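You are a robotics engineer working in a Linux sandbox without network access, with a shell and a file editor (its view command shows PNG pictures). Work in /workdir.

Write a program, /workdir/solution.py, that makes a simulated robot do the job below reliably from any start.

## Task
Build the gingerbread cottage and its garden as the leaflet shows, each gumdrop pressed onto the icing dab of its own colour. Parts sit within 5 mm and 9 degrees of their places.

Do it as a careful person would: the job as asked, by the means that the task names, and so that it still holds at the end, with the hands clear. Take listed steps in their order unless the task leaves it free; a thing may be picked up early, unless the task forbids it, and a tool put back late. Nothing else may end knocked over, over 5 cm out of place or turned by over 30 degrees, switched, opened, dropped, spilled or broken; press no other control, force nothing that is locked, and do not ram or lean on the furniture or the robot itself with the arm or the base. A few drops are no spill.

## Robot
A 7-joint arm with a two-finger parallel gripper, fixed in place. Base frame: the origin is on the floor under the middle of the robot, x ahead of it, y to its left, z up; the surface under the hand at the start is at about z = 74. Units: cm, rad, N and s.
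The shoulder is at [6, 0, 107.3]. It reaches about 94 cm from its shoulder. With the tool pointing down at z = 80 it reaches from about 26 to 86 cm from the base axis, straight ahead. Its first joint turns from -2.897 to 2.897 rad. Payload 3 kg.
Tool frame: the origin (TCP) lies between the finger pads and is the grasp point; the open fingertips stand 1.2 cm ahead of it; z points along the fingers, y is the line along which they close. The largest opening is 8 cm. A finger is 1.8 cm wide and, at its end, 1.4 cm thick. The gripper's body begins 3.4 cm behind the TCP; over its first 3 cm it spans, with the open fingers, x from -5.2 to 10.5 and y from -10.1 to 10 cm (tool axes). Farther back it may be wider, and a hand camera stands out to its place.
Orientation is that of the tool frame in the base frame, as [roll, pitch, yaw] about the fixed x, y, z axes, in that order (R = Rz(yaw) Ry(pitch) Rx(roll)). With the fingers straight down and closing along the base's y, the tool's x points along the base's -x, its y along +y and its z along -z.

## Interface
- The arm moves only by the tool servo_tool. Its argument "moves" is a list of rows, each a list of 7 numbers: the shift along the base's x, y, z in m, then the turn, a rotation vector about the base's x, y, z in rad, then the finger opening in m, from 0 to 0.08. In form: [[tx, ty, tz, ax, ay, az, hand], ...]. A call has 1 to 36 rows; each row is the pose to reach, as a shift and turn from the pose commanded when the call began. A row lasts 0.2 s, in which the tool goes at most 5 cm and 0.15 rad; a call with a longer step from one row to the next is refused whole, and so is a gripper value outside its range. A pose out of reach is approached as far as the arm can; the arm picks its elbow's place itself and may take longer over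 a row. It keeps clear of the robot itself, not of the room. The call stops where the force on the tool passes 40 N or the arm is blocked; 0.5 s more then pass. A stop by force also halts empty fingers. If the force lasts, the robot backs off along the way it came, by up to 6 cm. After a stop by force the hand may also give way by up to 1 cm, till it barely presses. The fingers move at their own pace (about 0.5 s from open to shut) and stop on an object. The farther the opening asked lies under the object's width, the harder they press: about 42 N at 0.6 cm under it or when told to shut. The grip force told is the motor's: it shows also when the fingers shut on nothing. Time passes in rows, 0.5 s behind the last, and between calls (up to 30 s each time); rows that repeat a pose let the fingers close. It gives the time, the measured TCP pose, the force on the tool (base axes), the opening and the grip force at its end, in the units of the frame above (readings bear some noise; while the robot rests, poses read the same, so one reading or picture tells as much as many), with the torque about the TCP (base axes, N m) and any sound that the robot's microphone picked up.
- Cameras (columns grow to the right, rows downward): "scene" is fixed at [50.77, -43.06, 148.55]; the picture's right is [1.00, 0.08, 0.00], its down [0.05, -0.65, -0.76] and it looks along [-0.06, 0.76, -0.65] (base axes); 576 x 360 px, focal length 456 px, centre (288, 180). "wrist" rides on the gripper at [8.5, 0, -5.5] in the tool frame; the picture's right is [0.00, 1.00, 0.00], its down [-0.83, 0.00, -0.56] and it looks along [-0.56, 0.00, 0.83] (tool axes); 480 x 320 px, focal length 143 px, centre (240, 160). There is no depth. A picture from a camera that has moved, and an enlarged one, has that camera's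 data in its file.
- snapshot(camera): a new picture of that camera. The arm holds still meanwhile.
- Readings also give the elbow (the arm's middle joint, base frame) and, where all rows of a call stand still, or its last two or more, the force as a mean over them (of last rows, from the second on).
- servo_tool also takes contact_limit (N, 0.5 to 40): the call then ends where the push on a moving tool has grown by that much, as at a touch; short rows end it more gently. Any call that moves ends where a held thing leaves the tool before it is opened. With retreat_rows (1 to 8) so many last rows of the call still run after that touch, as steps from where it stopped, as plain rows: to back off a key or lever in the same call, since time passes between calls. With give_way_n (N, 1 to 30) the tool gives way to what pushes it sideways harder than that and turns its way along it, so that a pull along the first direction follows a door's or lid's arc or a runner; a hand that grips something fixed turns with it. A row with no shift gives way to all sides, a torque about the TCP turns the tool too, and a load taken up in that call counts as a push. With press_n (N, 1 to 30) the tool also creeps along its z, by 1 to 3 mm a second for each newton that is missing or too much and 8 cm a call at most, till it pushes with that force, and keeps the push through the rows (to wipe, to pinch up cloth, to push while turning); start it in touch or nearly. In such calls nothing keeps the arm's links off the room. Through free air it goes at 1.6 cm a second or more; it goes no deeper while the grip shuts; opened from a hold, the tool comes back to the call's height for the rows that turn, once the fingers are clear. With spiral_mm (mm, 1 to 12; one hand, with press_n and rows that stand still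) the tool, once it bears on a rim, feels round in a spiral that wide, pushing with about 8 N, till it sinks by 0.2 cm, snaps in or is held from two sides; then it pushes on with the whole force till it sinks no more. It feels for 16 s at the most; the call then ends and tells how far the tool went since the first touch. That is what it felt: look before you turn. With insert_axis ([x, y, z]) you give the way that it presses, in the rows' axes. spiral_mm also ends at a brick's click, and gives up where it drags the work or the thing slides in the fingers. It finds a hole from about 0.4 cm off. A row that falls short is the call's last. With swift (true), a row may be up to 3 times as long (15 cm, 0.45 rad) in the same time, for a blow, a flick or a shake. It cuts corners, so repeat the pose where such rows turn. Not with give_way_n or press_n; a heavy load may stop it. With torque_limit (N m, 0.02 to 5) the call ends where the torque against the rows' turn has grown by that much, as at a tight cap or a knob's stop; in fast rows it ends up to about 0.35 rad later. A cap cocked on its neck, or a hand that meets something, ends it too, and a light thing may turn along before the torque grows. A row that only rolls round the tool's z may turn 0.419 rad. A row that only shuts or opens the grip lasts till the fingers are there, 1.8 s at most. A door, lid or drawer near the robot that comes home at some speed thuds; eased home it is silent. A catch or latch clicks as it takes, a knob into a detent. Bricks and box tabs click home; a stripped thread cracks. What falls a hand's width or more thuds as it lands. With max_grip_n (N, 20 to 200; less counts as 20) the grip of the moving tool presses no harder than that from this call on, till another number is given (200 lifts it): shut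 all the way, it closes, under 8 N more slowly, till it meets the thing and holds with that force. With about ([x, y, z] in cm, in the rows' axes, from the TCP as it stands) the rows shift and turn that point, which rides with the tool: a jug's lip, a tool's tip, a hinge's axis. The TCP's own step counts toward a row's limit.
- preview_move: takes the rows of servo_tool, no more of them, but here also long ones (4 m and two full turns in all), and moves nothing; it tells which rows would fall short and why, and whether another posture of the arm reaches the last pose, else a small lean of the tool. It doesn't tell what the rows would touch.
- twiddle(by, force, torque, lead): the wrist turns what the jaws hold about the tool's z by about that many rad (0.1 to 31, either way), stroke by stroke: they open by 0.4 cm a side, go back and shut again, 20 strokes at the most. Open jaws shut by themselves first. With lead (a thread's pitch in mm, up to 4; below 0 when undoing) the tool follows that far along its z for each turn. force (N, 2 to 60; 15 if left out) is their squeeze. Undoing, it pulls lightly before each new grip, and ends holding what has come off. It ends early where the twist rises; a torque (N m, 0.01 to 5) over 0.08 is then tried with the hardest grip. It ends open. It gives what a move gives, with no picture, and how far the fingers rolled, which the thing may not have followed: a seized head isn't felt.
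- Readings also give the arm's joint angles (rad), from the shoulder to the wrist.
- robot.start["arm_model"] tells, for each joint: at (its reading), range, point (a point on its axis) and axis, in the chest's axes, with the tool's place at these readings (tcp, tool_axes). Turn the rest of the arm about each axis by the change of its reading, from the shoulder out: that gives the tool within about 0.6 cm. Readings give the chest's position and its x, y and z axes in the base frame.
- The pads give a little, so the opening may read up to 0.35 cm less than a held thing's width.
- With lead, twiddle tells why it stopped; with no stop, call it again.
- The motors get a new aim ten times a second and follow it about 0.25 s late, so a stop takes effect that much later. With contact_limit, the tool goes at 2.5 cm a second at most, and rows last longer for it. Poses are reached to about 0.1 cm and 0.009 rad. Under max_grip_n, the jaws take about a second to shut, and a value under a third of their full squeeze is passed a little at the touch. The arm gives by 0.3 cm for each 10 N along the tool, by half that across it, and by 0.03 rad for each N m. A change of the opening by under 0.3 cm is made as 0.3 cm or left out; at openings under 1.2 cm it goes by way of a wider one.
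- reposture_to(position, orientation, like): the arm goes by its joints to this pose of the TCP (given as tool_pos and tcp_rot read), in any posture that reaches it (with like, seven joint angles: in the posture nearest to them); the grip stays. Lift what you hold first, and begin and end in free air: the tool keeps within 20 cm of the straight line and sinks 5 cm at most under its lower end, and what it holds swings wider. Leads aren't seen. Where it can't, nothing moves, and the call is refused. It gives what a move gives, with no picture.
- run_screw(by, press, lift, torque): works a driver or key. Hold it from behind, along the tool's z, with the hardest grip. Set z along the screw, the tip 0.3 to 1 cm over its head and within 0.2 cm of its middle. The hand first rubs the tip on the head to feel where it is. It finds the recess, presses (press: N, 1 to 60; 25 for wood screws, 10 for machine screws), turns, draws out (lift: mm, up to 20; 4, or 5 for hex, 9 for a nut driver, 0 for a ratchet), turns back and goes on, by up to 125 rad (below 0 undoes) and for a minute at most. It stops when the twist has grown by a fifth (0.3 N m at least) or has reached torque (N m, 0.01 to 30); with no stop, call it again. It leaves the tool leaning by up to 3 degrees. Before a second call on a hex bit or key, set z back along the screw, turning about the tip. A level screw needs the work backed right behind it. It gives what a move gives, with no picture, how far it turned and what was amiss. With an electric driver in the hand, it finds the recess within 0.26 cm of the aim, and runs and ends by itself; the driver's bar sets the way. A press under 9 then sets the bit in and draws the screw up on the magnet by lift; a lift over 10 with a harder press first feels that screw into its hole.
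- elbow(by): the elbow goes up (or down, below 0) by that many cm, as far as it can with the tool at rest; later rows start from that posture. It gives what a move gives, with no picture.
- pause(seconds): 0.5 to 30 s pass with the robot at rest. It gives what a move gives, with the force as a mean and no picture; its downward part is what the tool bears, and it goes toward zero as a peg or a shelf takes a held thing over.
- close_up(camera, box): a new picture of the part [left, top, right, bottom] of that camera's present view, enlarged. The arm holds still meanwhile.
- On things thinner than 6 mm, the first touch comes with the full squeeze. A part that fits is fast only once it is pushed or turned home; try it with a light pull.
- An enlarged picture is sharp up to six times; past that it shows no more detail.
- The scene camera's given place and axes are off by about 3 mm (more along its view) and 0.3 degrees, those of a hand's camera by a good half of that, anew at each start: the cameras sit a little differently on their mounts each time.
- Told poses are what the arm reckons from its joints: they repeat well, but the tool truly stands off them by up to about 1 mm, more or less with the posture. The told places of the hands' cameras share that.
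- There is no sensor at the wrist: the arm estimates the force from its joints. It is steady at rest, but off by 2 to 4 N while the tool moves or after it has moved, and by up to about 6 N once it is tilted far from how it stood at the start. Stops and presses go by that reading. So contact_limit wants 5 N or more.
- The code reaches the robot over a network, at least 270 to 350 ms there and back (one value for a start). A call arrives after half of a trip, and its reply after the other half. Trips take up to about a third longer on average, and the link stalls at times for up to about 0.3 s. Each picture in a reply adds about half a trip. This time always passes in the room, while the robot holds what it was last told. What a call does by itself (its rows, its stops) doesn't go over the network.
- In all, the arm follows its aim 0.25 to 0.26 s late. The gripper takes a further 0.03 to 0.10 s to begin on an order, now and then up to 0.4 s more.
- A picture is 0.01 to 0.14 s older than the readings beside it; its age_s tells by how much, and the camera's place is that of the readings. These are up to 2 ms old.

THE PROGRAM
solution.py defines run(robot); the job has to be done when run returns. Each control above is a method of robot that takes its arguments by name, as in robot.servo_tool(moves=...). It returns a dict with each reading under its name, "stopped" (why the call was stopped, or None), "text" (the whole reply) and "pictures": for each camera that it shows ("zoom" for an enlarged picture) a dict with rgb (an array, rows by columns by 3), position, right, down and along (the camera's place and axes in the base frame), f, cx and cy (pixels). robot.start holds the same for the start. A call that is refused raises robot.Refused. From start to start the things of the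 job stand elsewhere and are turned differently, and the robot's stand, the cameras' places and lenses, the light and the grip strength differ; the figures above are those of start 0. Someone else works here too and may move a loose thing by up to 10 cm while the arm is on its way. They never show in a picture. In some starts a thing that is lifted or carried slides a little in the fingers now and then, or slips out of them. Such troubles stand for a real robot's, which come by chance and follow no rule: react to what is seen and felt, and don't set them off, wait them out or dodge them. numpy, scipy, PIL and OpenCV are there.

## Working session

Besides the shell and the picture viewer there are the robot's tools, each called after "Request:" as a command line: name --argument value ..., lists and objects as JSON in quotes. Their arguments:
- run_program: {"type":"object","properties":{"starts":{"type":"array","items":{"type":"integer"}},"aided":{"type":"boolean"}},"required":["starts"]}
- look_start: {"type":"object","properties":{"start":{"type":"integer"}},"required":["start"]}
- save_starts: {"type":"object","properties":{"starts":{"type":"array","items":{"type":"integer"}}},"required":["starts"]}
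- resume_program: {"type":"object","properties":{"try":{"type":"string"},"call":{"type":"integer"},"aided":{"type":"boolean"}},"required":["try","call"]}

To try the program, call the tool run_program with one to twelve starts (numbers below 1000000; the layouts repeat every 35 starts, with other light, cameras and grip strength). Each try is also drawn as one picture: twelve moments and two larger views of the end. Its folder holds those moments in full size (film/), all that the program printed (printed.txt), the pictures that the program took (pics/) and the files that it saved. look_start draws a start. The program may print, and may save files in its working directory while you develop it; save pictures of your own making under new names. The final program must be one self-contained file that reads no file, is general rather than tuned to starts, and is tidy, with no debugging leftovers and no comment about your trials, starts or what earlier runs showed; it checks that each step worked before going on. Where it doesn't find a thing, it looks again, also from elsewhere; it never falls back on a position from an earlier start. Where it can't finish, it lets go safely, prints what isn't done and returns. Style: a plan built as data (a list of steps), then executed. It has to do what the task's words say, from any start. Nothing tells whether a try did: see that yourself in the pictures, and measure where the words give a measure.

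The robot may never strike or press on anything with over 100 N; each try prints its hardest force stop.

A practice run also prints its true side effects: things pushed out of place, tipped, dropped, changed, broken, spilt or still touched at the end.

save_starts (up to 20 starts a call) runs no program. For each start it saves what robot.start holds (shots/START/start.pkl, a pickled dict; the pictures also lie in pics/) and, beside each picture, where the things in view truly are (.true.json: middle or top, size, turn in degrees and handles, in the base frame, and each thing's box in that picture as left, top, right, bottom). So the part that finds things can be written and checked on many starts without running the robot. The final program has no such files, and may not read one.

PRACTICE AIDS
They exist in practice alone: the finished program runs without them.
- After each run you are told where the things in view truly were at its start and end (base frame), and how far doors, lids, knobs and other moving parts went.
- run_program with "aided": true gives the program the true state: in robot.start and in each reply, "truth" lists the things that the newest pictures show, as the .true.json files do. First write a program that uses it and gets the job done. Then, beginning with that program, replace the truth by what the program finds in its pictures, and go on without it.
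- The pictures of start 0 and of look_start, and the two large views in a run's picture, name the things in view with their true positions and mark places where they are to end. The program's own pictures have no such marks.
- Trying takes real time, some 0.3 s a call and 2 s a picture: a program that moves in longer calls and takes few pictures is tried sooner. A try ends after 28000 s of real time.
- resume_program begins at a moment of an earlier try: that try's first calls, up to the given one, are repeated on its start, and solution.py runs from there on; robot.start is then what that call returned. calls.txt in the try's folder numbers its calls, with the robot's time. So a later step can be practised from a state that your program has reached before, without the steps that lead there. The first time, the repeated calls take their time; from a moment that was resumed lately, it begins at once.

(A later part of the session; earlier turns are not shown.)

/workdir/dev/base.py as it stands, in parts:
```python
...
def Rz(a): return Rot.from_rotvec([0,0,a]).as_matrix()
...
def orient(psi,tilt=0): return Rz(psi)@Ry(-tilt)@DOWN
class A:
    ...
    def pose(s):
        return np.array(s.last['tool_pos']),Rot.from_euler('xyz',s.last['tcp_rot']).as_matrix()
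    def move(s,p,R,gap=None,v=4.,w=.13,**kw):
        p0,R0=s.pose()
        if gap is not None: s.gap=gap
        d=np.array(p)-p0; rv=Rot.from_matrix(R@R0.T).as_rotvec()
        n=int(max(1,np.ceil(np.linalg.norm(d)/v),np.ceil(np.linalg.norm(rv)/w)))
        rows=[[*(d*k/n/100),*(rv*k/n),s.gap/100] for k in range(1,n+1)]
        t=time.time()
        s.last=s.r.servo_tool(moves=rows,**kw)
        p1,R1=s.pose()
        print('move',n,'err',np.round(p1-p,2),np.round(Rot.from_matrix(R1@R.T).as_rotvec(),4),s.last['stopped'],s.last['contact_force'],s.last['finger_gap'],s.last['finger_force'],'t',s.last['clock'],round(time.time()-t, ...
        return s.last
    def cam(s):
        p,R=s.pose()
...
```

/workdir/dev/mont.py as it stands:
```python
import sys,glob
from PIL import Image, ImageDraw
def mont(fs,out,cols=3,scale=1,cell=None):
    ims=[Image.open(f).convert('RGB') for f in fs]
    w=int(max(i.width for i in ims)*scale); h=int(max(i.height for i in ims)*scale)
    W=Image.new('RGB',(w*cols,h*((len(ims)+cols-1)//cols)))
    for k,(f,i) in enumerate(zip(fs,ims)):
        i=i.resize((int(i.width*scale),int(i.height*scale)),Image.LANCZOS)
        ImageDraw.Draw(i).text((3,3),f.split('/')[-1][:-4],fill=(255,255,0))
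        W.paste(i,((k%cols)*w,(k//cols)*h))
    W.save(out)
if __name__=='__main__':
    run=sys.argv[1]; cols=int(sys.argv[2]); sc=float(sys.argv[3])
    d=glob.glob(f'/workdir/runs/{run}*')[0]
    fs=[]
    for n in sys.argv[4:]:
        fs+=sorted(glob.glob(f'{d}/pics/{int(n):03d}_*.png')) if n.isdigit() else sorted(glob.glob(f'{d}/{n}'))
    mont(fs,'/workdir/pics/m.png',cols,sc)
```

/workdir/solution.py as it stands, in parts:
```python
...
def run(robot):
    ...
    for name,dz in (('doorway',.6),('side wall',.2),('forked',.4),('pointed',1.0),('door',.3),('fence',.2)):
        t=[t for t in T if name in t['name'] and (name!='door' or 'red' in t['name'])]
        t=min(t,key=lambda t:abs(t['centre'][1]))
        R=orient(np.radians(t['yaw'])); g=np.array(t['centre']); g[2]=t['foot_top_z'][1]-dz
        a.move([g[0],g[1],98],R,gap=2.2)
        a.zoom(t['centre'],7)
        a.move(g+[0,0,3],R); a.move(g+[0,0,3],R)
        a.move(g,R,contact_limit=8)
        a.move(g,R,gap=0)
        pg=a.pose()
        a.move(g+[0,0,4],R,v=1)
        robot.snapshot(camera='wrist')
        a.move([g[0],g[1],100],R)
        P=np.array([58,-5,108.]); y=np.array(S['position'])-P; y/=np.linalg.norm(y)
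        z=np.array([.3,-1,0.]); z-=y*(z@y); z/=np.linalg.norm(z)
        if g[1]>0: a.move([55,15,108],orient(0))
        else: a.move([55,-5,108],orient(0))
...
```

```bash
cd /workdir; cut -c1-140 runs/005_start20/printed.txt | awk '{ if ($1=="move") {n=NF; printf "%s|", $0; print ""} }' | sed -E 's/err \[[^]]*\] \[[^]]*\]//' | awk 'NR%15==5||NR%15==6||NR%15==7||NR%15==9' | head -30; ls runs/005_start20/pics | grep png | tr '\n' ' '; python3 dev/mont.py 005 4 0.8 'pics/*.png'
```

```text
move 1  None [0.8, -0.1, 0.6] 0.61 38.3 t 8.7 1.46|
move 5  None [0.5, -0.7, 0.3] 0.61 38.0 t 10.6 3.68|
move 3  None [0.4, -0.1, -1.4] 0.61 38.0 t 12.6 2.62|
move 23  None [1.8, 1.5, -0.2] 0.61 37.9 t 20.5 11.83|
move 1  None [0.8, 0.0, 0.4] 2.21 0.0 t 46.0 1.52|
move 1  None [0.4, -1.0, 0.1] 0.0 28.6 t 47.1 1.29|
move 5  None [2.0, 0.9, -0.4] 0.0 28.9 t 49.0 1.62|
move 5  None [0.8, 0.2, 0.9] 0.0 28.9 t 53.1 1.4|
move 1  None [0.6, -0.1, -0.1] 2.2 0.1 t 83.2 0.9|
move 1  None [-0.2, 0.2, 0.5] 2.2 0.1 t 85.3 1.42|
move 1  None [0.9, 0.1, 0.5] 0.72 37.6 t 86.5 1.48|
move 4  None [1.1, 0.3, 0.0] 0.72 37.6 t 90.4 2.93|
move 4  None [0.7, -0.5, 0.0] 2.21 0.1 t 118.5 1.12|
move 1  None [0.2, -0.1, 0.2] 2.21 0.1 t 119.6 0.68|
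move 1  None [0.5, -1.1, 0.7] 2.21 0.0 t 121.7 1.38|
move 5  None [1.8, 0.8, -0.4] 0.59 37.7 t 125.2 5.13|
move 1  None [0.2, -0.4, 0.8] 2.2 0.0 t 153.1 0.72|
move 4  None [0.2, -0.5, 0.9] 2.2 0.1 t 155.3 0.96|
move 1  None [-0.1, 0.0, 0.6] 2.2 0.1 t 156.4 0.57|
move 1  None [-1.6, -0.8, 12.1] 0.5 38.2 t 159.6 1.46|
move 5  None [0.2, -1.0, 0.3] 2.21 0.0 t 188.0 1.54|
move 2  None [0.6, -0.6, 0.4] 2.21 0.1 t 189.2 0.77|
move 5  None [1.1, -0.6, -0.2] 2.21 0.2 t 191.7 1.17|
move 1  None [0.8, -0.7, 0.9] 2.21 0.1 t 194.9 1.16|
move 1  None [0.6, 1.8, 0.3] 2.25 0.2 t 223.5 1.26|
move 5  None [0.0, 0.1, -0.5] 2.25 0.0 t 225.4 1.54|
000_scene.png 000_wrist.png 002_zoom.png 010_wrist.png 015_zoom.png 027_zoom.png 034_wrist.png 040_zoom.png 052_zoom.png 060_wrist.png 065_zoom.png 077_zoom.png 084_wrist.png 089_zoom.png 100_zoom.png 107_wrist.png 112_zoom.png 113_zoom.png 123_zoom.png 130_wrist.png 135_zoom.png 
```

View /workdir/pics/m.png

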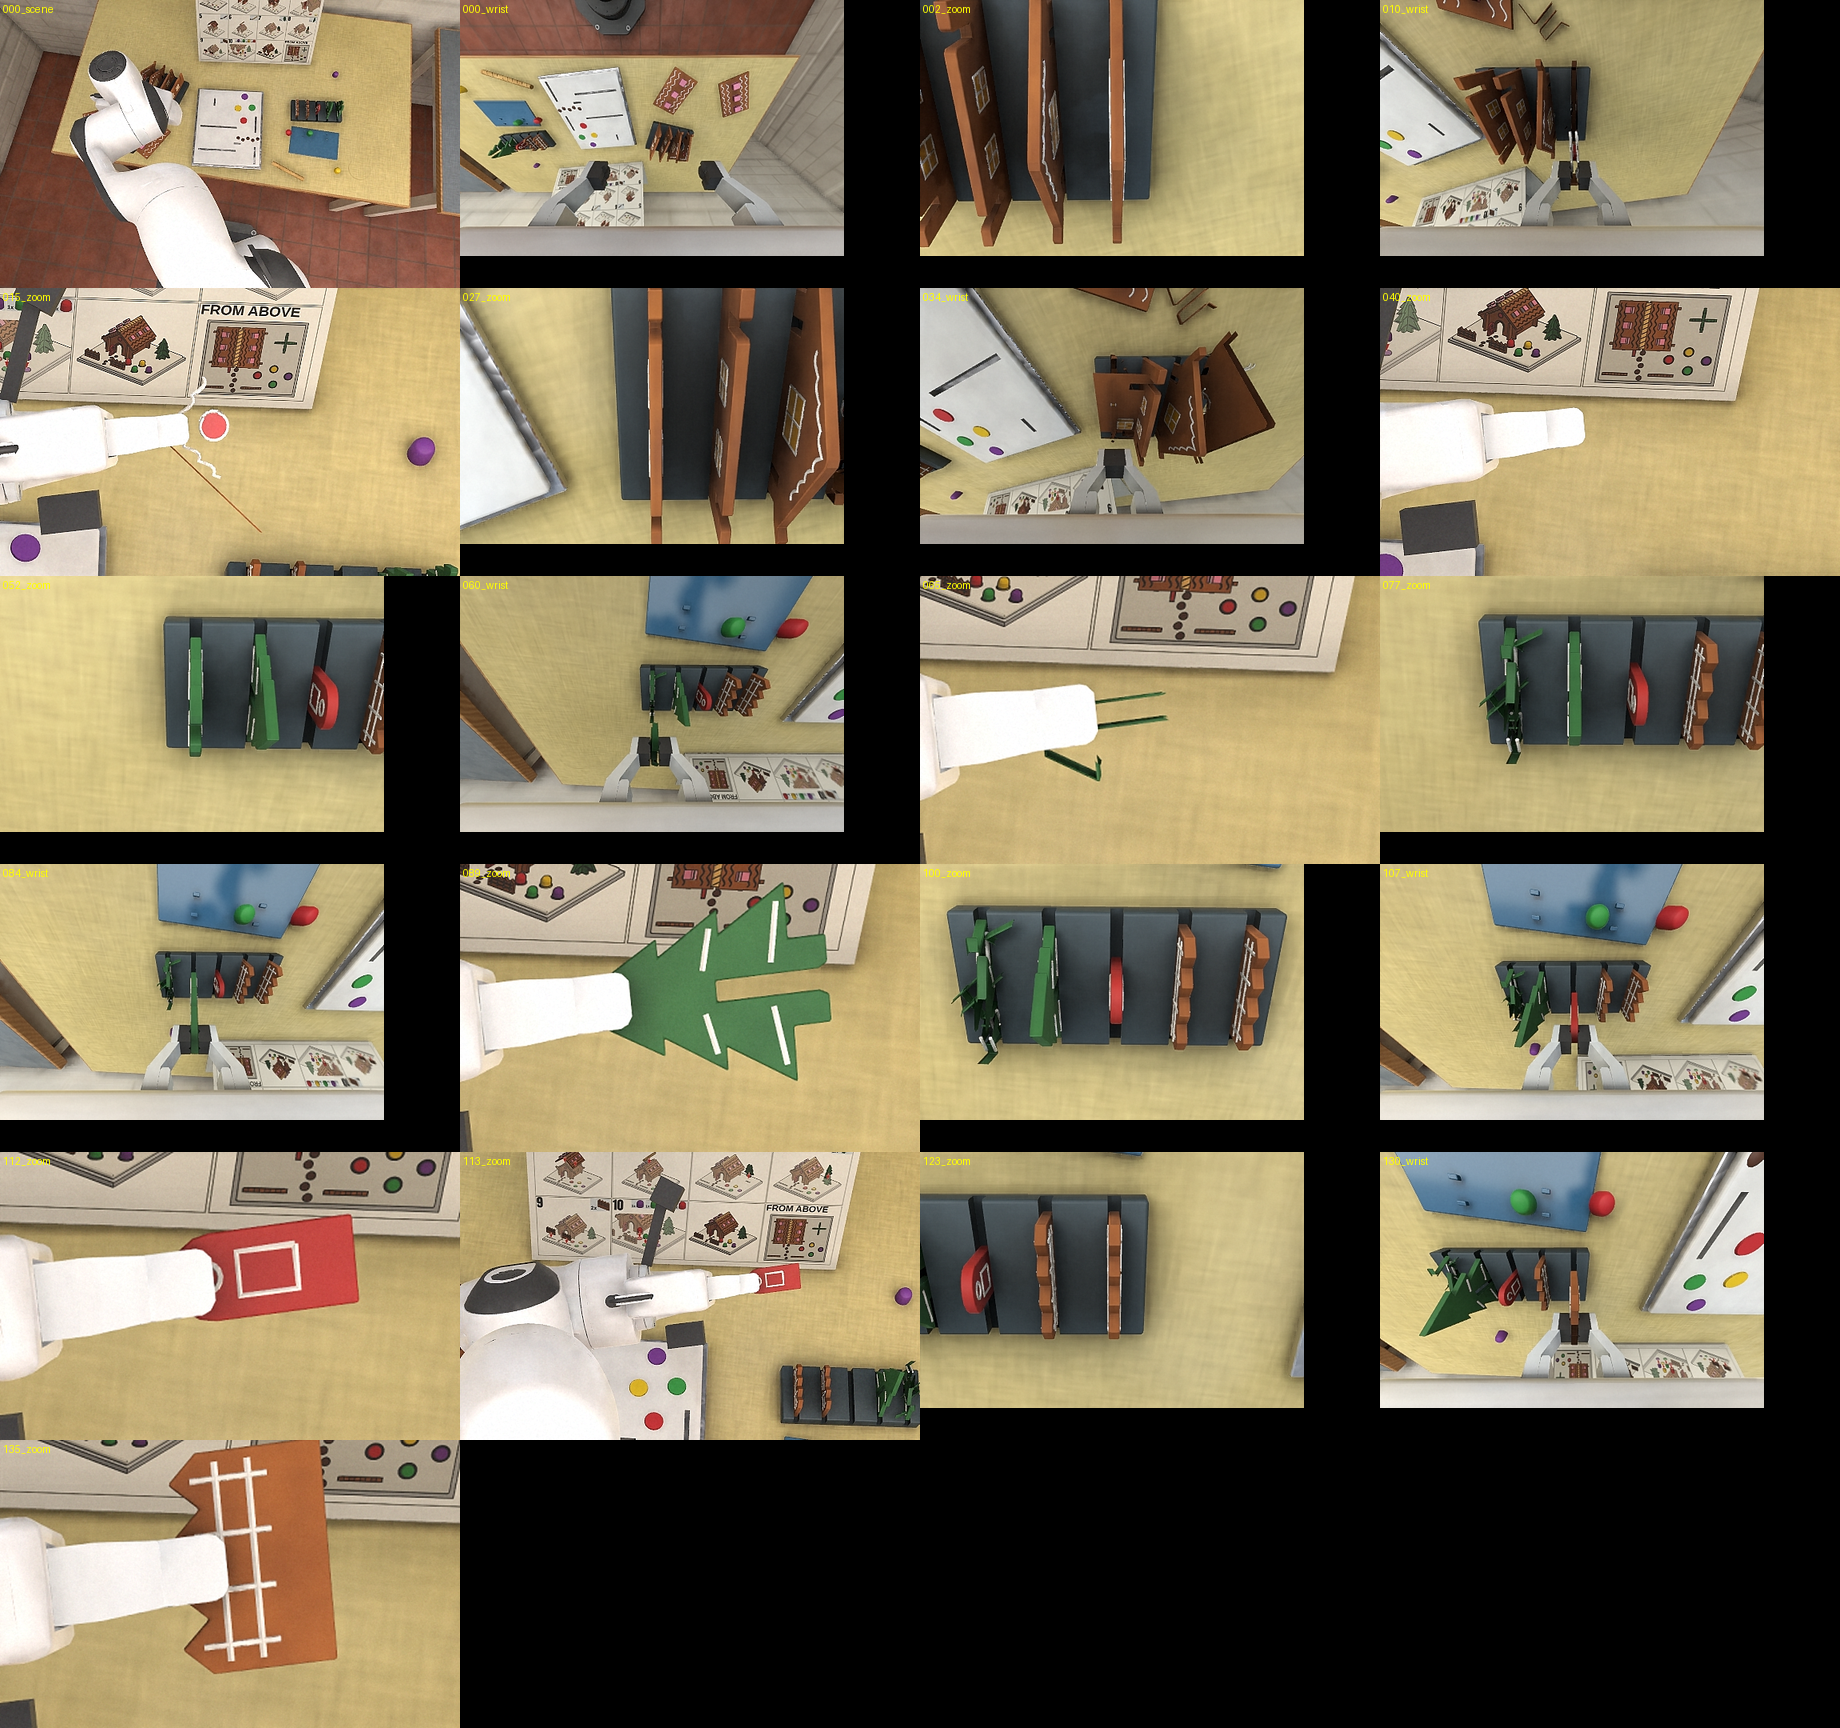

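```bash
cd /workdir; sed -i "s/^def Rz/LOG=open('log.txt','w')\ndef print(*a): LOG.write(' '.join(map(str,a))+'\\\\n'); LOG.flush()\ndef Rz/" dev/base.py; sed -n '/^def run/,$p' solution.py > dev/r1.py; sed -i 's/a.move(g,R,gap=0)/a.move(g,R,gap=0,max_grip_n=20); a.move(g,R)/; s/if name==.door.: sz(P-z\*5,14)/if name=="door": sz(P-z*3,12); a.move(P,Rs@Rz(1.57),gap=0); sz(P-z*3,14); a.move(P,Rs)/; s/max(4,t\[.size.\]\[2\]\*.55,t\[.size.\]\[0\]\*.55)/max(4.5,t["size"][2]*.6,t["size"][0]*.62)/' dev/r1.py; cat dev/base.py dev/r1.py > solution.py; head -5 solution.py
```

```text
import numpy as np, time, pickle
from scipy.spatial.transform import Rotation as Rot
LOG=open('log.txt','w')
def print(*a): LOG.write(' '.join(map(str,a))+'\n'); LOG.flush()
def Rz(a): return Rot.from_rotvec([0,0,a]).as_matrix()
```

Request:
run_program --starts '[20]' --aided true

```text
start 20: the program ran to its end; ended at 248 s after 124 calls; force stops 1, the hardest at 40 N; side effects: gb gable0 broken; gb fence0 broken; gb wall1 broken; gb tree0 broken; gb tree1 broken; gb door broken; picture: runs/006_start20/film.png
truly, at the start (base frame, cm): iced cake board middle [51.3, 7.1, 75.1], turned 6.0 degrees; gingerbread side wall middle [61.2, 31.5, 78.2], turned -16.0 degrees; doorway gable middle [63.2, 38.8, 79.7], turned -16.0 degrees; gingerbread roof panel middle [43.2, 33.9, 75.0], turned 60.0 degrees; gingerbread fence middle [61.3, -15.8, 76.9], turned 7.0 degrees; gingerbread side wall middle [60.2, 27.9, 78.2], turned -16.0 degrees; window gable middle [62.2, 35.2, 79.7], turned -16.0 degrees; gingerbread roof panel middle [44.4, 53.5, 75.0], turned -65.0 degrees; gingerbread fence middle [61.7, -19.4, 76.9], turned 7.0 degrees; forked tree half middle [62.9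, -30.1, 78.8], turned 7.0 degrees; pointed tree half middle [62.5, -26.6, 79.1], turned 7.0 degrees; red gingerbread door middle [62.1, -23.0, 77.3], turned 7.0 degrees; wafer roll middle [39.0, -15.4, 74.7], turned 160.0 degrees; red gumdrop middle [52.7, -14.1, 75.2], turned -43.0 degrees; yellow gumdrop middle [41.8, -32.2, 75.0], turned 91.0 degrees; green gumdrop middle [53.5, -21.5, 75.5], turned 174.0 degrees
truly, at the end (base frame, cm): iced cake board middle [51.3, 7.1, 75.1], turned 6.0 degrees; gingerbread side wall middle [61.2, 31.5, 78.2], turned -16.0 degrees; doorway gable middle [-1030.6, -1424.6, -5995.1], turned -16.0 degrees; gingerbread roof panel middle [43.2, 33.9, 75.0], turned 60.0 degrees; gingerbread fence middle [61.3, -15.7, 76.9], turned 7.0 degrees; gingerbread side wall middle [-1330.6, -1424.5, -5996.6], turned -16.0 degrees; window gable middle [62.2, 35.2, 79.7], turned -16.0 degrees; gingerbread roof panel middle [44.4, 53.5, 75.0], turned -65.0 degrees; gingerbread fence middle [61.7, -19.3, 76.9], turned 7.0 degrees; forked tree half middle [-1730.6, -1424.3, -5996.0], turned 7.0 degrees; pointed tree half middle [62.5, -26.9, 79.1], turned 7.0 degrees; red gingerbread door middle [62.1, -22.9, 77.3], turned 8.0 degrees; red gumdrop middle [52.7, -14.1, 75.2], turned -43.0 degrees; yellow gumdrop middle [41.8, -32.2, 75.0], turned 91.0 degrees; green gumdrop middle [53.5, -21.5, 75.5], turned 174.0 degrees; purple gumdrop middle [77.9, -29.0, 75.0], turned -34.0 degrees
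```

```bash
cd /workdir; cat runs/006_start20/log.txt | sed -E 's/err \[[^]]*\] \[[^]]*\]//' | sed -n '1,12p;24,32p' ; grep -v None runs/006_start20/log.txt | grep move; ls runs/006_start20/; ls runs/006_start20/pics | grep png | tr '\n' ' '
```

```text
move 7  None [0.5, 0.8, 0.6] 2.18 0.1 t 2.2 1.56
3.90 times; it has an f, cx and cy of its own 0.55
move 3  None [0.0, -0.1, 0.1] 2.18 0.1 t 4.3 1.12
move 1  None [0.3, -0.6, -0.5] 2.18 0.1 t 5.4 0.69
move 1  None [0.0, -1.0, 0.0] 2.18 0.0 t 7.5 1.42
move 1  None [1.7, -0.4, 2.7] 0.58 22.1 t 9.4 2.32
move 1  None [0.1, -0.3, -0.3] 0.61 23.5 t 11.2 3.59
move 4  None [0.2, 0.8, -0.4] 0.61 23.9 t 13.7 7.06
move 4  None [-0.7, 0.8, -1.0] 0.61 23.7 t 15.9 3.27
move 7  None [1.2, 0.3, -0.2] 0.61 23.7 t 19.0 6.13
move 23  None [0.8, 1.2, -0.4] 0.61 24.5 t 24.4 13.15
move 23  None [0.8, -0.8, -0.5] 0.61 24.4 t 30.5 13.06
move 1  None [-0.2, -0.2, 0.0] 0.0 0.2 t 51.5 1.42
move 1  None [0.9, 0.0, 0.1] 0.0 0.0 t 52.6 0.84
move 5  None [1.2, -0.2, 0.7] 0.0 0.2 t 54.5 1.41
move 4  None [0.0, 0.6, 0.0] 0.0 0.1 t 56.7 0.95
move 5  None [0.6, 0.1, 0.6] 0.0 0.0 t 58.7 1.01
move 23  None [2.6, 2.0, 0.8] 0.0 0.1 t 64.2 3.16
move 23  None [1.7, 0.3, -0.2] 0.0 0.0 t 70.2 3.76
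move 8  None [-0.1, -0.3, 0.9] 0.0 0.1 t 73.4 2.32
move 4  None [0.2, 1.1, 0.5] 0.0 0.1 t 75.9 1.62
move 1 err [-0.01 -0.02  1.98] [ 0.0006 -0.0019 -0.0016] stopped in row 1: the force on the tool changed by as much as was asked; the commanded pose now lies on the row's line, as far along as the tool got [-1.2, -1.0, 0.2] 2.2 0.0 t 169.8 1.45
move 1 err [0.05 0.06 0.33] [-0.0062  0.0043 -0.0016] stopped in row 1: the force on the tool passed its limit at 40 N (the readings are from after the stop); the commanded pose is now the measured one [-0.1, -0.2, 0.0] 1.21 0.0 t 171.2 1.47
move 1 err [-0.02 -0.08  0.04] [-0.0002 -0.002   0.0074] stopped in row 1: the force on the tool changed by as much as was asked; the commanded pose now lies on the row's line, as far along as the tool got [0.3, -1.9, 0.0] 0.54 19.9 t 206.1 2.68
calls.txt
film
film.png
log.pkl
log.txt
pics
printed.txt
solution.py
000_scene.png 000_wrist.png 002_zoom.png 011_wrist.png 017_zoom.png 029_zoom.png 038_wrist.png 043_zoom.png 055_zoom.png 064_wrist.png 070_zoom.png 082_zoom.png 090_wrist.png 095_zoom.png 106_zoom.png 114_wrist.png 119_zoom.png 120_zoom.png 122_zoom.png 134_zoom.png 142_wrist.png 146_zoom.png 
```

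```bash
cd /workdir; cat > dev/r2.py <<'E'
def run(robot):
    a=A(robot)
    T=robot.start['truth']
    def get(n,i=0): return sorted([t for t in T if n in t['name']],key=lambda t:abs(t['centre'][1]))[i]
    for t,dz,gaps in ((get('doorway'),.6,[.6]),(get('window'),.6,[.5]),(get('side wall',0),.2,[.6]),(get('side wall',1),-.2,[.5]),(get('forked'),.4,[.55]),(get('pointed'),1.0,[.45]),(get('fence',0),.2,[.55]),(get('fence',1),.2,[1.2,.9,.58])):
        print(t['name'],gaps)
        R=orient(np.radians(t['yaw'])); g=np.array(t['centre']); g[2]=t['foot_top_z'][1]-dz
        a.move([g[0],g[1],92],R,gap=1.6)
        a.move(g+[0,0,2],R)
        a.move(g,R,contact_limit=8)
        robot.close_up(camera='wrist',box=[180,170,300,250])
        for gap in gaps: a.move(a.pose()[0],R,gap=gap)
        r=robot.pause(seconds=1); print(r['text'].replace('\n',' ')[:230])
        robot.close_up(camera='wrist',box=[180,170,300,250])
        a.move(a.pose()[0]+[0,0,.8],R)
        robot.close_up(camera='wrist',box=[180,170,300,250])
        a.move(a.pose()[0]-[0,0,.75],R)
        a.move(a.pose()[0],R,gap=1.6)
        a.move([g[0],g[1],92],R)
E
cat dev/base.py dev/r2.py > solution.py
```

```text
(no output)
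```

Request:
run_program --starts '[20]' --aided true

```text
start 20: the program ran to its end; ended at 130 s after 98 calls; force stops 0; side effects: gb fence0 broken; gb tree0 broken; picture: runs/007_start20/film.png
truly, at the start (base frame, cm): iced cake board middle [51.3, 7.1, 75.1], turned 6.0 degrees; gingerbread side wall middle [61.2, 31.5, 78.2], turned -16.0 degrees; doorway gable middle [63.2, 38.8, 79.7], turned -16.0 degrees; gingerbread roof panel middle [43.2, 33.9, 75.0], turned 60.0 degrees; gingerbread fence middle [61.3, -15.8, 76.9], turned 7.0 degrees; gingerbread side wall middle [60.2, 27.9, 78.2], turned -16.0 degrees; window gable middle [62.2, 35.2, 79.7], turned -16.0 degrees; gingerbread roof panel middle [44.4, 53.5, 75.0], turned -65.0 degrees; gingerbread fence middle [61.7, -19.4, 76.9], turned 7.0 degrees; forked tree half middle [62.9, -30.1, 78.8], turned 7.0 degrees; pointed tree half middle [62.5, -26.6, 79.1], turned 7.0 degrees; red gingerbread door middle [62.1, -23.0, 77.3], turned 7.0 degrees; wafer roll middle [39.0, -15.4, 74.7], turned 160.0 degrees; red gumdrop middle [52.7, -14.1, 75.2], turned -43.0 degrees; yellow gumdrop middle [41.8, -32.2, 75.0], turned 91.0 degrees; green gumdrop middle [53.5, -21.5, 75.5], turned 174.0 degrees
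truly, at the end (base frame, cm): iced cake board middle [51.3, 7.1, 75.1], turned 6.0 degrees; gingerbread side wall middle [61.2, 31.5, 78.2], turned -16.0 degrees; doorway gable middle [63.3, 38.8, 79.7], turned -16.0 degrees; gingerbread roof panel middle [43.2, 33.9, 75.0], turned 60.0 degrees; gingerbread fence middle [-1230.6, -1424.5, -5997.9], turned 7.0 degrees; gingerbread side wall middle [60.2, 27.9, 78.2], turned -16.0 degrees; window gable middle [62.2, 35.2, 79.7], turned -16.0 degrees; gingerbread roof panel middle [44.4, 53.5, 75.0], turned -65.0 degrees; gingerbread fence middle [61.6, -19.3, 76.9], turned 7.0 degrees; forked tree half middle [-1730.6, -1424.3, -5996.0], turned 7.0 degrees; pointed tree half middle [62.5, -26.4, 79.1], turned 6.0 degrees; red gingerbread door middle [62.1, -22.9, 77.3], turned 7.0 degrees; red gumdrop middle [52.7, -14.1, 75.2], turned -43.0 degrees; yellow gumdrop middle [41.8, -32.2, 75.0], turned 91.0 degrees; green gumdrop middle [53.5, -21.5, 75.5], turned 174.0 degrees; purple gumdrop middle [77.9, -29.0, 75.0], turned -34.0 degrees
```

```bash
cd /workdir; cat runs/007_start20/log.txt | sed -E 's/ \[[^]]*\] None/ /; s/tool_pos.*contact_force/F/' | awk '/^move/{k++} !/^move/{k=0;print} /^move/&&k==0{next} /^move/{print}' | grep -v "^move [2-9]" | cut -c1-120; python3 dev/mont.py 007 6 0.6 'pics/*zoom.png'
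```

```text
doorway gable [0.6]
move 1 err [ 0.01  0.03 -0.09]  [0.9, -0.2, 1.3] 1.58 0.1 t 5.3 1.15
move 1 err [0.01 0.06 0.04]  [0.9, 0.2, 0.5] 0.59 1.6 t 7.0 1.13
clock: 8.9 F: [0.7, 0.1, 0.7] mean force: [0.72, 0.21, 0.64] ft_torque: [0.08, -0.05, -0.01] finger_gap: 0.59 finger_for
move 1 err [-0.01 -0.05 -0.05]  [1.2, 0.7, -0.9] 0.59 2.0 t 10.5 1.77
move 1 err [0.   0.03 0.02]  [1.2, 0.2, 0.0] 0.59 1.7 t 12.1 2.12
move 1 err [ 0.   -0.02  0.  ]  [0.1, -0.1, 0.9] 1.6 0.0 t 13.8 2.2
window gable [0.5]
move 1 err [0.03 0.13 0.05]  [0.3, 0.9, 0.4] 1.6 0.0 t 17.1 1.8
move 1 err [-0.02  0.01  0.05]  [0.8, -0.5, -0.1] 1.6 0.1 t 21.0 1.26
move 1 err [ 0.    0.01 -0.08]  [0.5, 0.0, -0.1] 0.59 7.6 t 23.3 2.41
clock: 25.1 F: [0.5, -0.1, 0.0] mean force: [0.52, -0.01, -0.03] ft_torque: [0.08, 0.03, -0.05] finger_gap: 0.59 finger_
move 1 err [-0.01 -0.04  0.01]  [-0.1, 0.1, -0.7] 0.59 8.0 t 26.8 1.98
move 1 err [0.01 0.02 0.08]  [0.3, -0.4, -0.7] 0.59 7.1 t 28.4 1.67
move 1 err [-0.01  0.   -0.02]  [0.4, -1.3, 0.5] 1.6 0.0 t 29.9 1.98
gingerbread side wall [0.6]
move 1 err [0.   0.01 0.  ]  [0.5, -0.9, 0.4] 1.6 0.0 t 35.8 1.17
move 1 err [-0.01  0.01  0.04]  [0.8, 0.2, 0.0] 0.61 0.3 t 37.4 1.38
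clock: 39.3 F: [0.9, 0.3, -0.1] mean force: [0.74, 0.37, -0.06] ft_torque: [-0.03, 0.0, -0.08] finger_gap: 0.59 finger_f
move 1 err [ 0.01 -0.05 -0.03]  [0.2, 0.3, 0.4] 0.59 0.4 t 41.0 1.51
move 1 err [0.01 0.06 0.06]  [-0.3, 0.8, 1.6] 0.61 0.2 t 42.6 1.54
move 1 err [ 0.   -0.01 -0.02]  [0.8, 0.1, -1.0] 1.6 0.0 t 44.3 2.1
gingerbread side wall [0.5]
move 1 err [ 0.14 -0.05  0.01]  [0.2, 1.1, 0.0] 1.6 0.0 t 47.7 1.23
move 1 err [-0.04 -0.02 -0.07]  [0.8, 0.9, 0.6] 1.6 0.0 t 51.7 1.24
move 1 err [ 0.   -0.02  0.04]  [0.6, 0.1, 1.7] 0.58 5.9 t 53.8 1.69
clock: 55.7 F: [0.7, 0.1, 1.8] mean force: [0.71, 0.07, 1.72] ft_torque: [0.03, -0.05, -0.11] finger_gap: 0.58 finger_fo
move 1 err [-0.04  0.01 -0.08]  [0.8, 0.1, 0.1] 0.58 5.9 t 57.3 1.51
move 1 err [ 0.05 -0.02  0.05]  [0.4, 0.1, -0.1] 0.58 5.9 t 59.0 1.25
move 1 err [0.   0.02 0.02]  [1.1, 0.2, 0.7] 1.58 0.0 t 60.5 1.51
forked tree half [0.55]
move 16 err [ 0.02 -0.04  0.09]  [0.8, -0.6, 0.2] 1.58 0.1 t 66.1 2.99
move 1 err [ 0.   -0.03  0.04]  [1.0, 0.6, 0.1] 1.58 0.0 t 69.2 1.06
move 1 err [-0.01  0.02  0.01]  [0.4, 0.3, 0.8] 0.59 1.6 t 71.3 2.05
clock: 73.2 F: [0.3, 0.2, 0.7] mean force: [0.39, 0.23, 0.7] ft_torque: [-0.17, -0.02, -0.01] finger_gap: 0.59 finger_fo
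move 1 err [-0.01  0.02  0.02]  [1.0, 0.4, -0.7] 0.59 1.7 t 75.0 1.9
move 1 err [0.03 0.   0.  ]  [0.7, -0.4, 0.5] 0.88 19.6 t 77.2 2.51
move 1 err [ 0.   -0.01  0.  ]  [0.6, -0.5, 0.7] 1.58 0.1 t 78.8 1.58
pointed tree half [0.45]
move 1 err [ 0.06 -0.07  0.05]  [-0.5, 1.0, -0.7] 1.58 0.1 t 82.1 1.19
move 1 err [0.07 0.   0.02]  [-0.3, -0.3, -0.2] 1.58 0.1 t 85.8 1.17
move 1 err [-0.02  0.    0.04]  [0.0, -0.2, 0.8] 0.59 8.7 t 88.0 3.23
clock: 89.9 F: [0.2, -0.3, 0.8] mean force: [0.13, -0.18, 0.74] ft_torque: [-0.06, -0.03, -0.02] finger_gap: 0.59 finger
move 1 err [-0.02  0.03 -0.06]  [0.8, -0.1, 0.5] 0.59 8.8 t 91.5 3.5
move 1 err [ 0.02 -0.05 -0.02]  [1.4, -0.6, 0.1] 0.59 8.9 t 93.2 2.98
move 1 err [0.01 0.04 0.01]  [-0.5, -0.2, 0.6] 1.6 0.1 t 94.8 2.54
gingerbread fence [0.55]
move 1 err [ 0.01  0.01 -0.03]  [1.1, 0.2, 0.5] 1.6 0.1 t 101.2 1.02
move 1 err [0.01 0.02 0.04]  [0.3, 0.6, 0.8] 1.13 38.0 t 103.4 2.16
clock: 105.2 F: [0.3, 0.7, 0.8] mean force: [0.33, 0.65, 0.82] ft_torque: [-0.16, 0.13, -0.09] finger_gap: 1.13 finger_f
move 1 err [ 0.   -0.01 -0.06]  [0.2, 0.4, -0.2] 1.13 38.0 t 106.9 1.15
move 1 err [-0.02 -0.01 -0.01]  [-0.2, 0.2, -0.4] 1.13 37.5 t 108.7 1.27
move 1 err [ 0.02 -0.02  0.04]  [1.1, 0.1, 0.0] 1.64 0.1 t 110.4 1.39
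gingerbread fence [1.2, 0.9, 0.58]
move 1 err [0.01 0.03 0.04]  [2.0, 0.6, -0.1] 1.64 0.0 t 113.1 0.8
move 1 err [ 0.09 -0.06  1.08] [-0.0082 -0.004  -0.0016] stopped in row 1: the force on the tool changed by as much as w
move 1 err [-0.1   0.08  0.07]  [0.7, 0.2, 0.9] 1.24 0.1 t 118.1 1.22
move 1 err [ 0.03 -0.01 -0.01]  [0.7, 0.2, 2.3] 0.86 0.1 t 119.2 1.66
move 1 err [ 0.   -0.04  0.04]  [-0.9, 0.9, 3.6] 0.59 2.1 t 120.8 2.72
clock: 122.6 F: [-0.8, 0.8, 3.5] mean force: [-0.72, 0.79, 3.45] ft_torque: [-0.22, -0.14, -0.17] finger_gap: 0.59 finge
move 1 err [-0.07 -0.01 -0.1 ]  [0.6, 1.0, -0.4] 0.59 1.8 t 124.3 2.37
move 1 err [0.08 0.   0.05]  [0.6, 0.7, 0.2] 0.59 2.5 t 126.1 2.34
move 1 err [-0.03 -0.02  0.01]  [0.2, 0.6, 0.5] 1.58 0.1 t 127.6 2.5
```

View /workdir/pics/m.png

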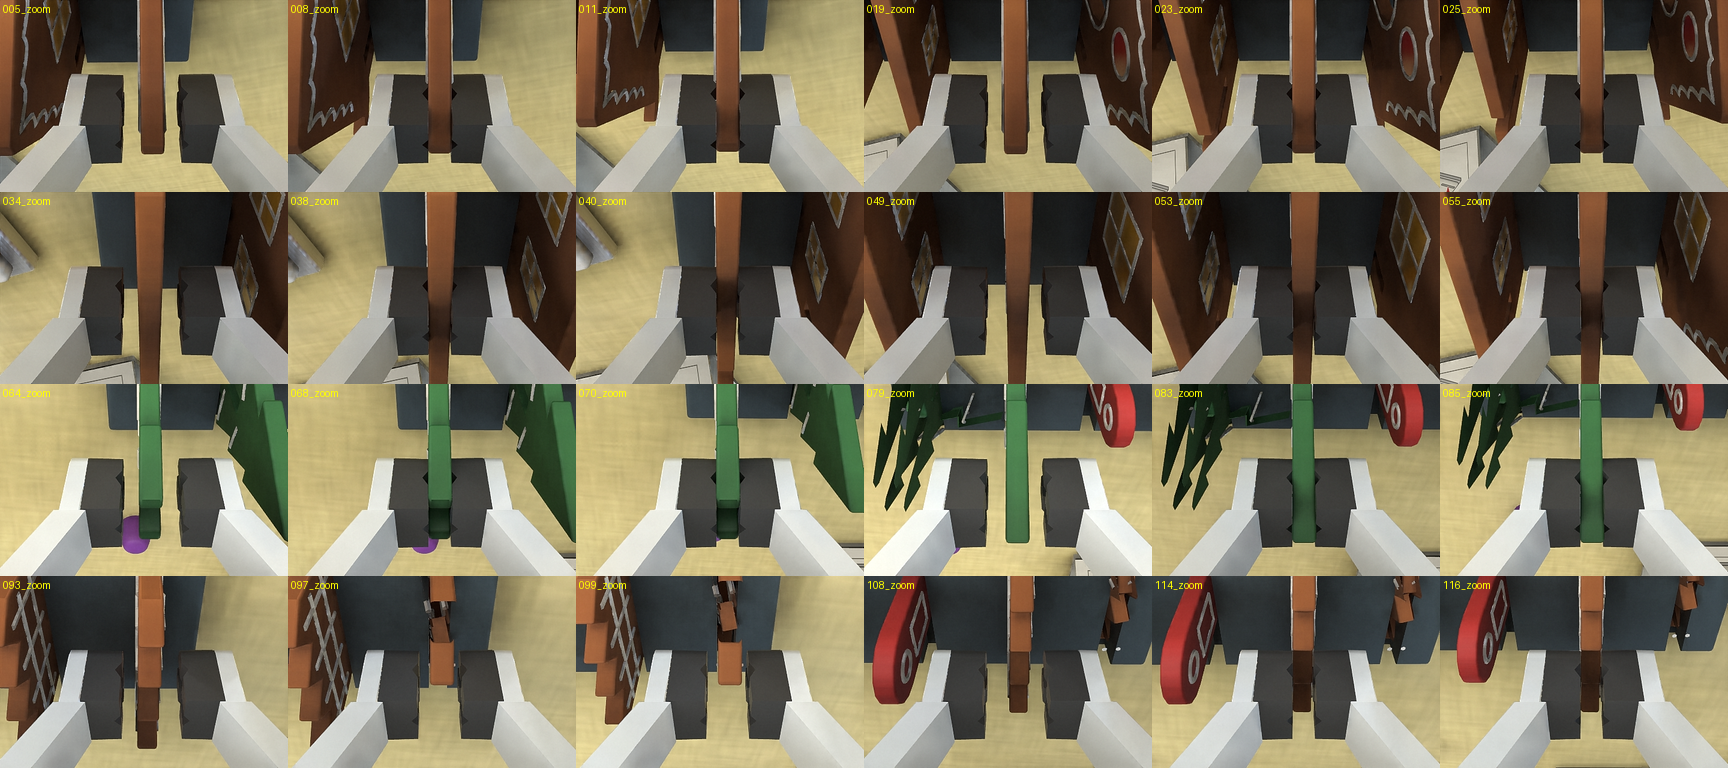

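```bash
cd /workdir; python3 - <<'E'
s=open('dev/base.py').read()
s=s.replace("        return s.last\n    def cam","        ex=[l for l in s.last['text'].split('\\n') if not l.startswith(('clock','tool_pos','tcp_rot','contact_f','ft_t','finger_','joint','elbow','chest','mean f'))]\n        if ex: print('   EXTRA',ex)\n        return s.last\n    def cam")
open('dev/base.py','w').write(s)
E
cat > dev/r2.py <<'E'
def run(robot):
    a=A(robot)
    T=robot.start['truth']
    def get(n,i=0): return sorted([t for t in T if n in t['name']],key=lambda t:abs(t['centre'][1]))[i]
    for t,dz,gaps,kw in ((get('fence',0),.2,[.55,.55,.55,.5,.5,.45,.4],{}),(get('forked'),.4,[.55,.55,.5,.5,.45,.4,.35],{}),(get('doorway'),.6,[.5,.45,.4,.35,.3,.25,.2],{}),(get('side wall',0),.2,[.5,.45,.4,.35,.3,.25,.2],{'max_grip_n':20}),(get('pointed'),1.0,[.5,.45,.4,.35,.3,.25,.2],{'max_grip_n':20})):
        print(t['name'],gaps)
        R=orient(np.radians(t['yaw'])); g=np.array(t['centre']); g[2]=t['foot_top_z'][1]-dz
        a.move([g[0],g[1],92],R,gap=1.6)
        a.move(g+[0,0,2],R)
        a.move(g,R,contact_limit=8)
        for gap in gaps:
            print('G',gap)
            r=a.move(g,R,gap=gap,**kw)
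            if abs(r['finger_gap']-.59)>.05: break
            r=a.move(g+[0,0,.6],R)
            r=a.move(g+[0,0,.05],R)
            if abs(r['finger_gap']-.59)>.05: break
            a.move(g,R,gap=1.6)
        a.move(g,R,gap=1.6)
        a.move([g[0],g[1],92],R)
E
cat dev/base.py dev/r2.py > solution.py
```

```text
(no output)
```

Request:
run_program --starts '[20]' --aided true

```text
start 20: the program ran to its end; ended at 70 s after 44 calls; force stops 0; side effects: gb gable0 broken; gb fence0 broken; gb wall1 broken; gb tree0 broken; picture: runs/008_start20/film.png
truly, at the start (base frame, cm): iced cake board middle [51.3, 7.1, 75.1], turned 6.0 degrees; gingerbread side wall middle [61.2, 31.5, 78.2], turned -16.0 degrees; doorway gable middle [63.2, 38.8, 79.7], turned -16.0 degrees; gingerbread roof panel middle [43.2, 33.9, 75.0], turned 60.0 degrees; gingerbread fence middle [61.3, -15.8, 76.9], turned 7.0 degrees; gingerbread side wall middle [60.2, 27.9, 78.2], turned -16.0 degrees; window gable middle [62.2, 35.2, 79.7], turned -16.0 degrees; gingerbread roof panel middle [44.4, 53.5, 75.0], turned -65.0 degrees; gingerbread fence middle [61.7, -19.4, 76.9], turned 7.0 degrees; forked tree half middle [62.9, -30.1, 78.8], turned 7.0 degrees; pointed tree half middle [62.5, -26.6, 79.1], turned 7.0 degrees; red gingerbread door middle [62.1, -23.0, 77.3], turned 7.0 degrees; wafer roll middle [39.0, -15.4, 74.7], turned 160.0 degrees; red gumdrop middle [52.7, -14.1, 75.2], turned -43.0 degrees; yellow gumdrop middle [41.8, -32.2, 75.0], turned 91.0 degrees; green gumdrop middle [53.5, -21.5, 75.5], turned 174.0 degrees
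truly, at the end (base frame, cm): iced cake board middle [51.3, 7.1, 75.1], turned 6.0 degrees; gingerbread side wall middle [61.5, 31.4, 78.2], turned -16.0 degrees; doorway gable middle [-1030.6, -1424.6, -5995.1], turned -15.0 degrees; gingerbread roof panel middle [43.2, 33.9, 75.0], turned 60.0 degrees; gingerbread fence middle [-1230.6, -1424.5, -5997.9], turned 7.0 degrees; gingerbread side wall middle [60.4, 27.8, 78.2], turned -16.0 degrees; window gable middle [62.7, 35.4, 79.7], turned -16.0 degrees; gingerbread roof panel middle [44.4, 53.5, 75.0], turned -65.0 degrees; gingerbread fence middle [61.7, -19.3, 76.9], turned 7.0 degrees; forked tree half middle [-1730.6, -1424.3, -5996.0], turned 7.0 degrees; pointed tree half middle [62.6, -26.6, 79.1], turned 7.0 degrees; red gingerbread door middle [62.1, -22.9, 77.3], turned 7.0 degrees; red gumdrop middle [52.7, -14.1, 75.2], turned -43.0 degrees; yellow gumdrop middle [41.8, -32.2, 75.0], turned 91.0 degrees; green gumdrop middle [53.5, -21.5, 75.5], turned 174.0 degrees; purple gumdrop middle [77.9, -29.0, 75.0], turned -34.0 degrees
```

```bash
cd /workdir; cat runs/008_start20/log.txt | sed -E 's/move.*None \[([^]]*)\] ([0-9.]+) ([0-9.]+) t.*/(\2 \3)/' | tr '\n' ' ' | sed 's/G /\nG /g' | cut -c1-300
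```

```text
gingerbread fence [0.55, 0.55, 0.55, 0.5, 0.5, 0.45, 0.4] (1.58 0.1) (1.58 0.1) (1.58 0.1) 
G 0.55 (0.59 1.8) (0.59 1.4) (0.59 1.8) (1.6 0.0) 
G 0.55 (0.59 0.2) (0.85 20.7)    EXTRA ['heard: crash'] (0.85 20.5) (1.55 0.0) (1.55 0.2) forked tree half [0.55, 0.55, 0.5, 0.5, 0.45, 0.4, 0.35] (1.55 0.0) (1.55 0.0) (1.55 0.0) 
G 0.55 (0.59 3.6) (0.59 2.9) (0.59 3.6) (1.6 0.1) 
G 0.55 (0.59 0.1) (0.59 0.2) (0.72 20.4)    EXTRA ['heard: crash'] (1.64 0.1) (1.64 0.1) doorway gable [0.5, 0.45, 0.4, 0.35, 0.3, 0.25, 0.2] (1.64 0.0) (1.64 0.0) (1.64 0.1) 
G 0.5 (0.76 19.3)    EXTRA ['heard: crash'] (1.57 0.1) (1.57 0.1) gingerbread side wall [0.5, 0.45, 0.4, 0.35, 0.3, 0.25, 0.2] (1.57 0.1) (1.57 0.0) (1.57 0.0) 
G 0.5 (0.56 34.0)    EXTRA ['heard: crash'] (0.52 32.8) (0.52 33.4) (1.64 0.0) (1.64 0.0) pointed tree half [0.5, 0.45, 0.4, 0.35, 0.3, 0.25, 0.2] (1.64 0.2) (1.64 0.0) (1.64 0.0) 
G 0.5 (1.01 0.0) (1.6 0.1) (1.6 0.1) 
```

```bash
cd /workdir; cat > dev/r2.py <<'E'
def run(robot):
    a=A(robot)
    T=robot.start['truth']
    def get(n,i=0): return sorted([t for t in T if n in t['name']],key=lambda t:abs(t['centre'][1]))[i]
    def G(gs,dz=0,**kw):
        t0=a.last['clock']
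        r=a.last=robot.servo_tool(moves=[[0,0,dz/100,0,0,0,g/100] for g in gs],**kw)
        return '%s>%.2f/%.1f/%.1fs%s'%(gs[-1],r['finger_gap'],r['finger_force'],r['clock']-t0,'!' if 'heard' in r['text'] else '')
    print('air')
    for g in (.7,.6,.55,.55,.5,.5,.45,.4,.3,.2):
        print(G([1.6]),G([g]),G([g],.3),G([g],-.3))
    print('small steps', *[G([g]) for g in (1.6,1.5,1.4,1.3,1.0,.9,.8,.7,.65,.6,.55,.5,.45)])
    t=get('fence',0); t2=get('fence',1)
    yaw=np.radians(t['yaw'])
    R=orient(yaw+np.pi/2); g=np.array(t['centre'])+Rz(yaw)@[0,1.8,0]; g[2]=76.2
    a.move([g[0],g[1],92],R,gap=8)
    a.move([g[0],g[1],79],R)
    robot.snapshot(camera='wrist')
    a.move(g,R,contact_limit=8)
    robot.snapshot(camera='wrist')
    s=G([5.]); w=a.last['finger_gap']; print(s)
    for d in (0,.03,.06,.09,.12,.15,.2,.25,.3,.4,.5):
        for k in range(2):
            g=round(w-d,2)
            print(G([8.]),G([g]),G([g]),G([g],.02),G([g],-.02))
    G([8.])
E
cat dev/base.py dev/r2.py > solution.py
```

```text
(no output)
```

Request:
run_program --starts '[20]' --aided true

```text
start 20: the program ran to its end; ended at 204 s after 170 calls; force stops 0; side effects: none; picture: runs/009_start20/film.png
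truly, at the start (base frame, cm): iced cake board middle [51.3, 7.1, 75.1], turned 6.0 degrees; gingerbread side wall middle [61.2, 31.5, 78.2], turned -16.0 degrees; doorway gable middle [63.2, 38.8, 79.7], turned -16.0 degrees; gingerbread roof panel middle [43.2, 33.9, 75.0], turned 60.0 degrees; gingerbread fence middle [61.3, -15.8, 76.9], turned 7.0 degrees; gingerbread side wall middle [60.2, 27.9, 78.2], turned -16.0 degrees; window gable middle [62.2, 35.2, 79.7], turned -16.0 degrees; gingerbread roof panel middle [44.4, 53.5, 75.0], turned -65.0 degrees; gingerbread fence middle [61.7, -19.4, 76.9], turned 7.0 degrees; forked tree half middle [62.9, -30.1, 78.8], turned 7.0 degrees; pointed tree half middle [62.5, -26.6, 79.1], turned 7.0 degrees; red gingerbread door middle [62.1, -23.0, 77.3], turned 7.0 degrees; wafer roll middle [39.0, -15.4, 74.7], turned 160.0 degrees; red gumdrop middle [52.7, -14.1, 75.2], turned -43.0 degrees; yellow gumdrop middle [41.8, -32.2, 75.0], turned 91.0 degrees; green gumdrop middle [53.5, -21.5, 75.5], turned 174.0 degrees
truly, at the end (base frame, cm): iced cake board middle [51.3, 7.1, 75.1], turned 6.0 degrees; gingerbread side wall middle [61.2, 31.5, 78.2], turned -16.0 degrees; doorway gable middle [63.2, 38.8, 79.7], turned -16.0 degrees; gingerbread roof panel middle [43.2, 33.9, 75.0], turned 60.0 degrees; gingerbread fence middle [61.3, -15.8, 76.9], turned 7.0 degrees; gingerbread side wall middle [60.2, 27.9, 78.2], turned -16.0 degrees; window gable middle [62.2, 35.2, 79.7], turned -16.0 degrees; gingerbread roof panel middle [44.4, 53.5, 75.0], turned -65.0 degrees; gingerbread fence middle [61.7, -19.4, 76.9], turned 7.0 degrees; forked tree half middle [62.9, -30.1, 78.8], turned 7.0 degrees; pointed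 tree half middle [62.5, -26.6, 79.1], turned 7.0 degrees; red gingerbread door middle [62.1, -23.0, 77.3], turned 7.0 degrees; wafer roll middle [39.0, -15.4, 74.7], turned 160.0 degrees; red gumdrop middle [52.7, -14.1, 75.2], turned -43.0 degrees; yellow gumdrop middle [41.8, -32.2, 75.0], turned 91.0 degrees; green gumdrop middle [53.5, -21.5, 75.5], turned 174.0 degrees
```

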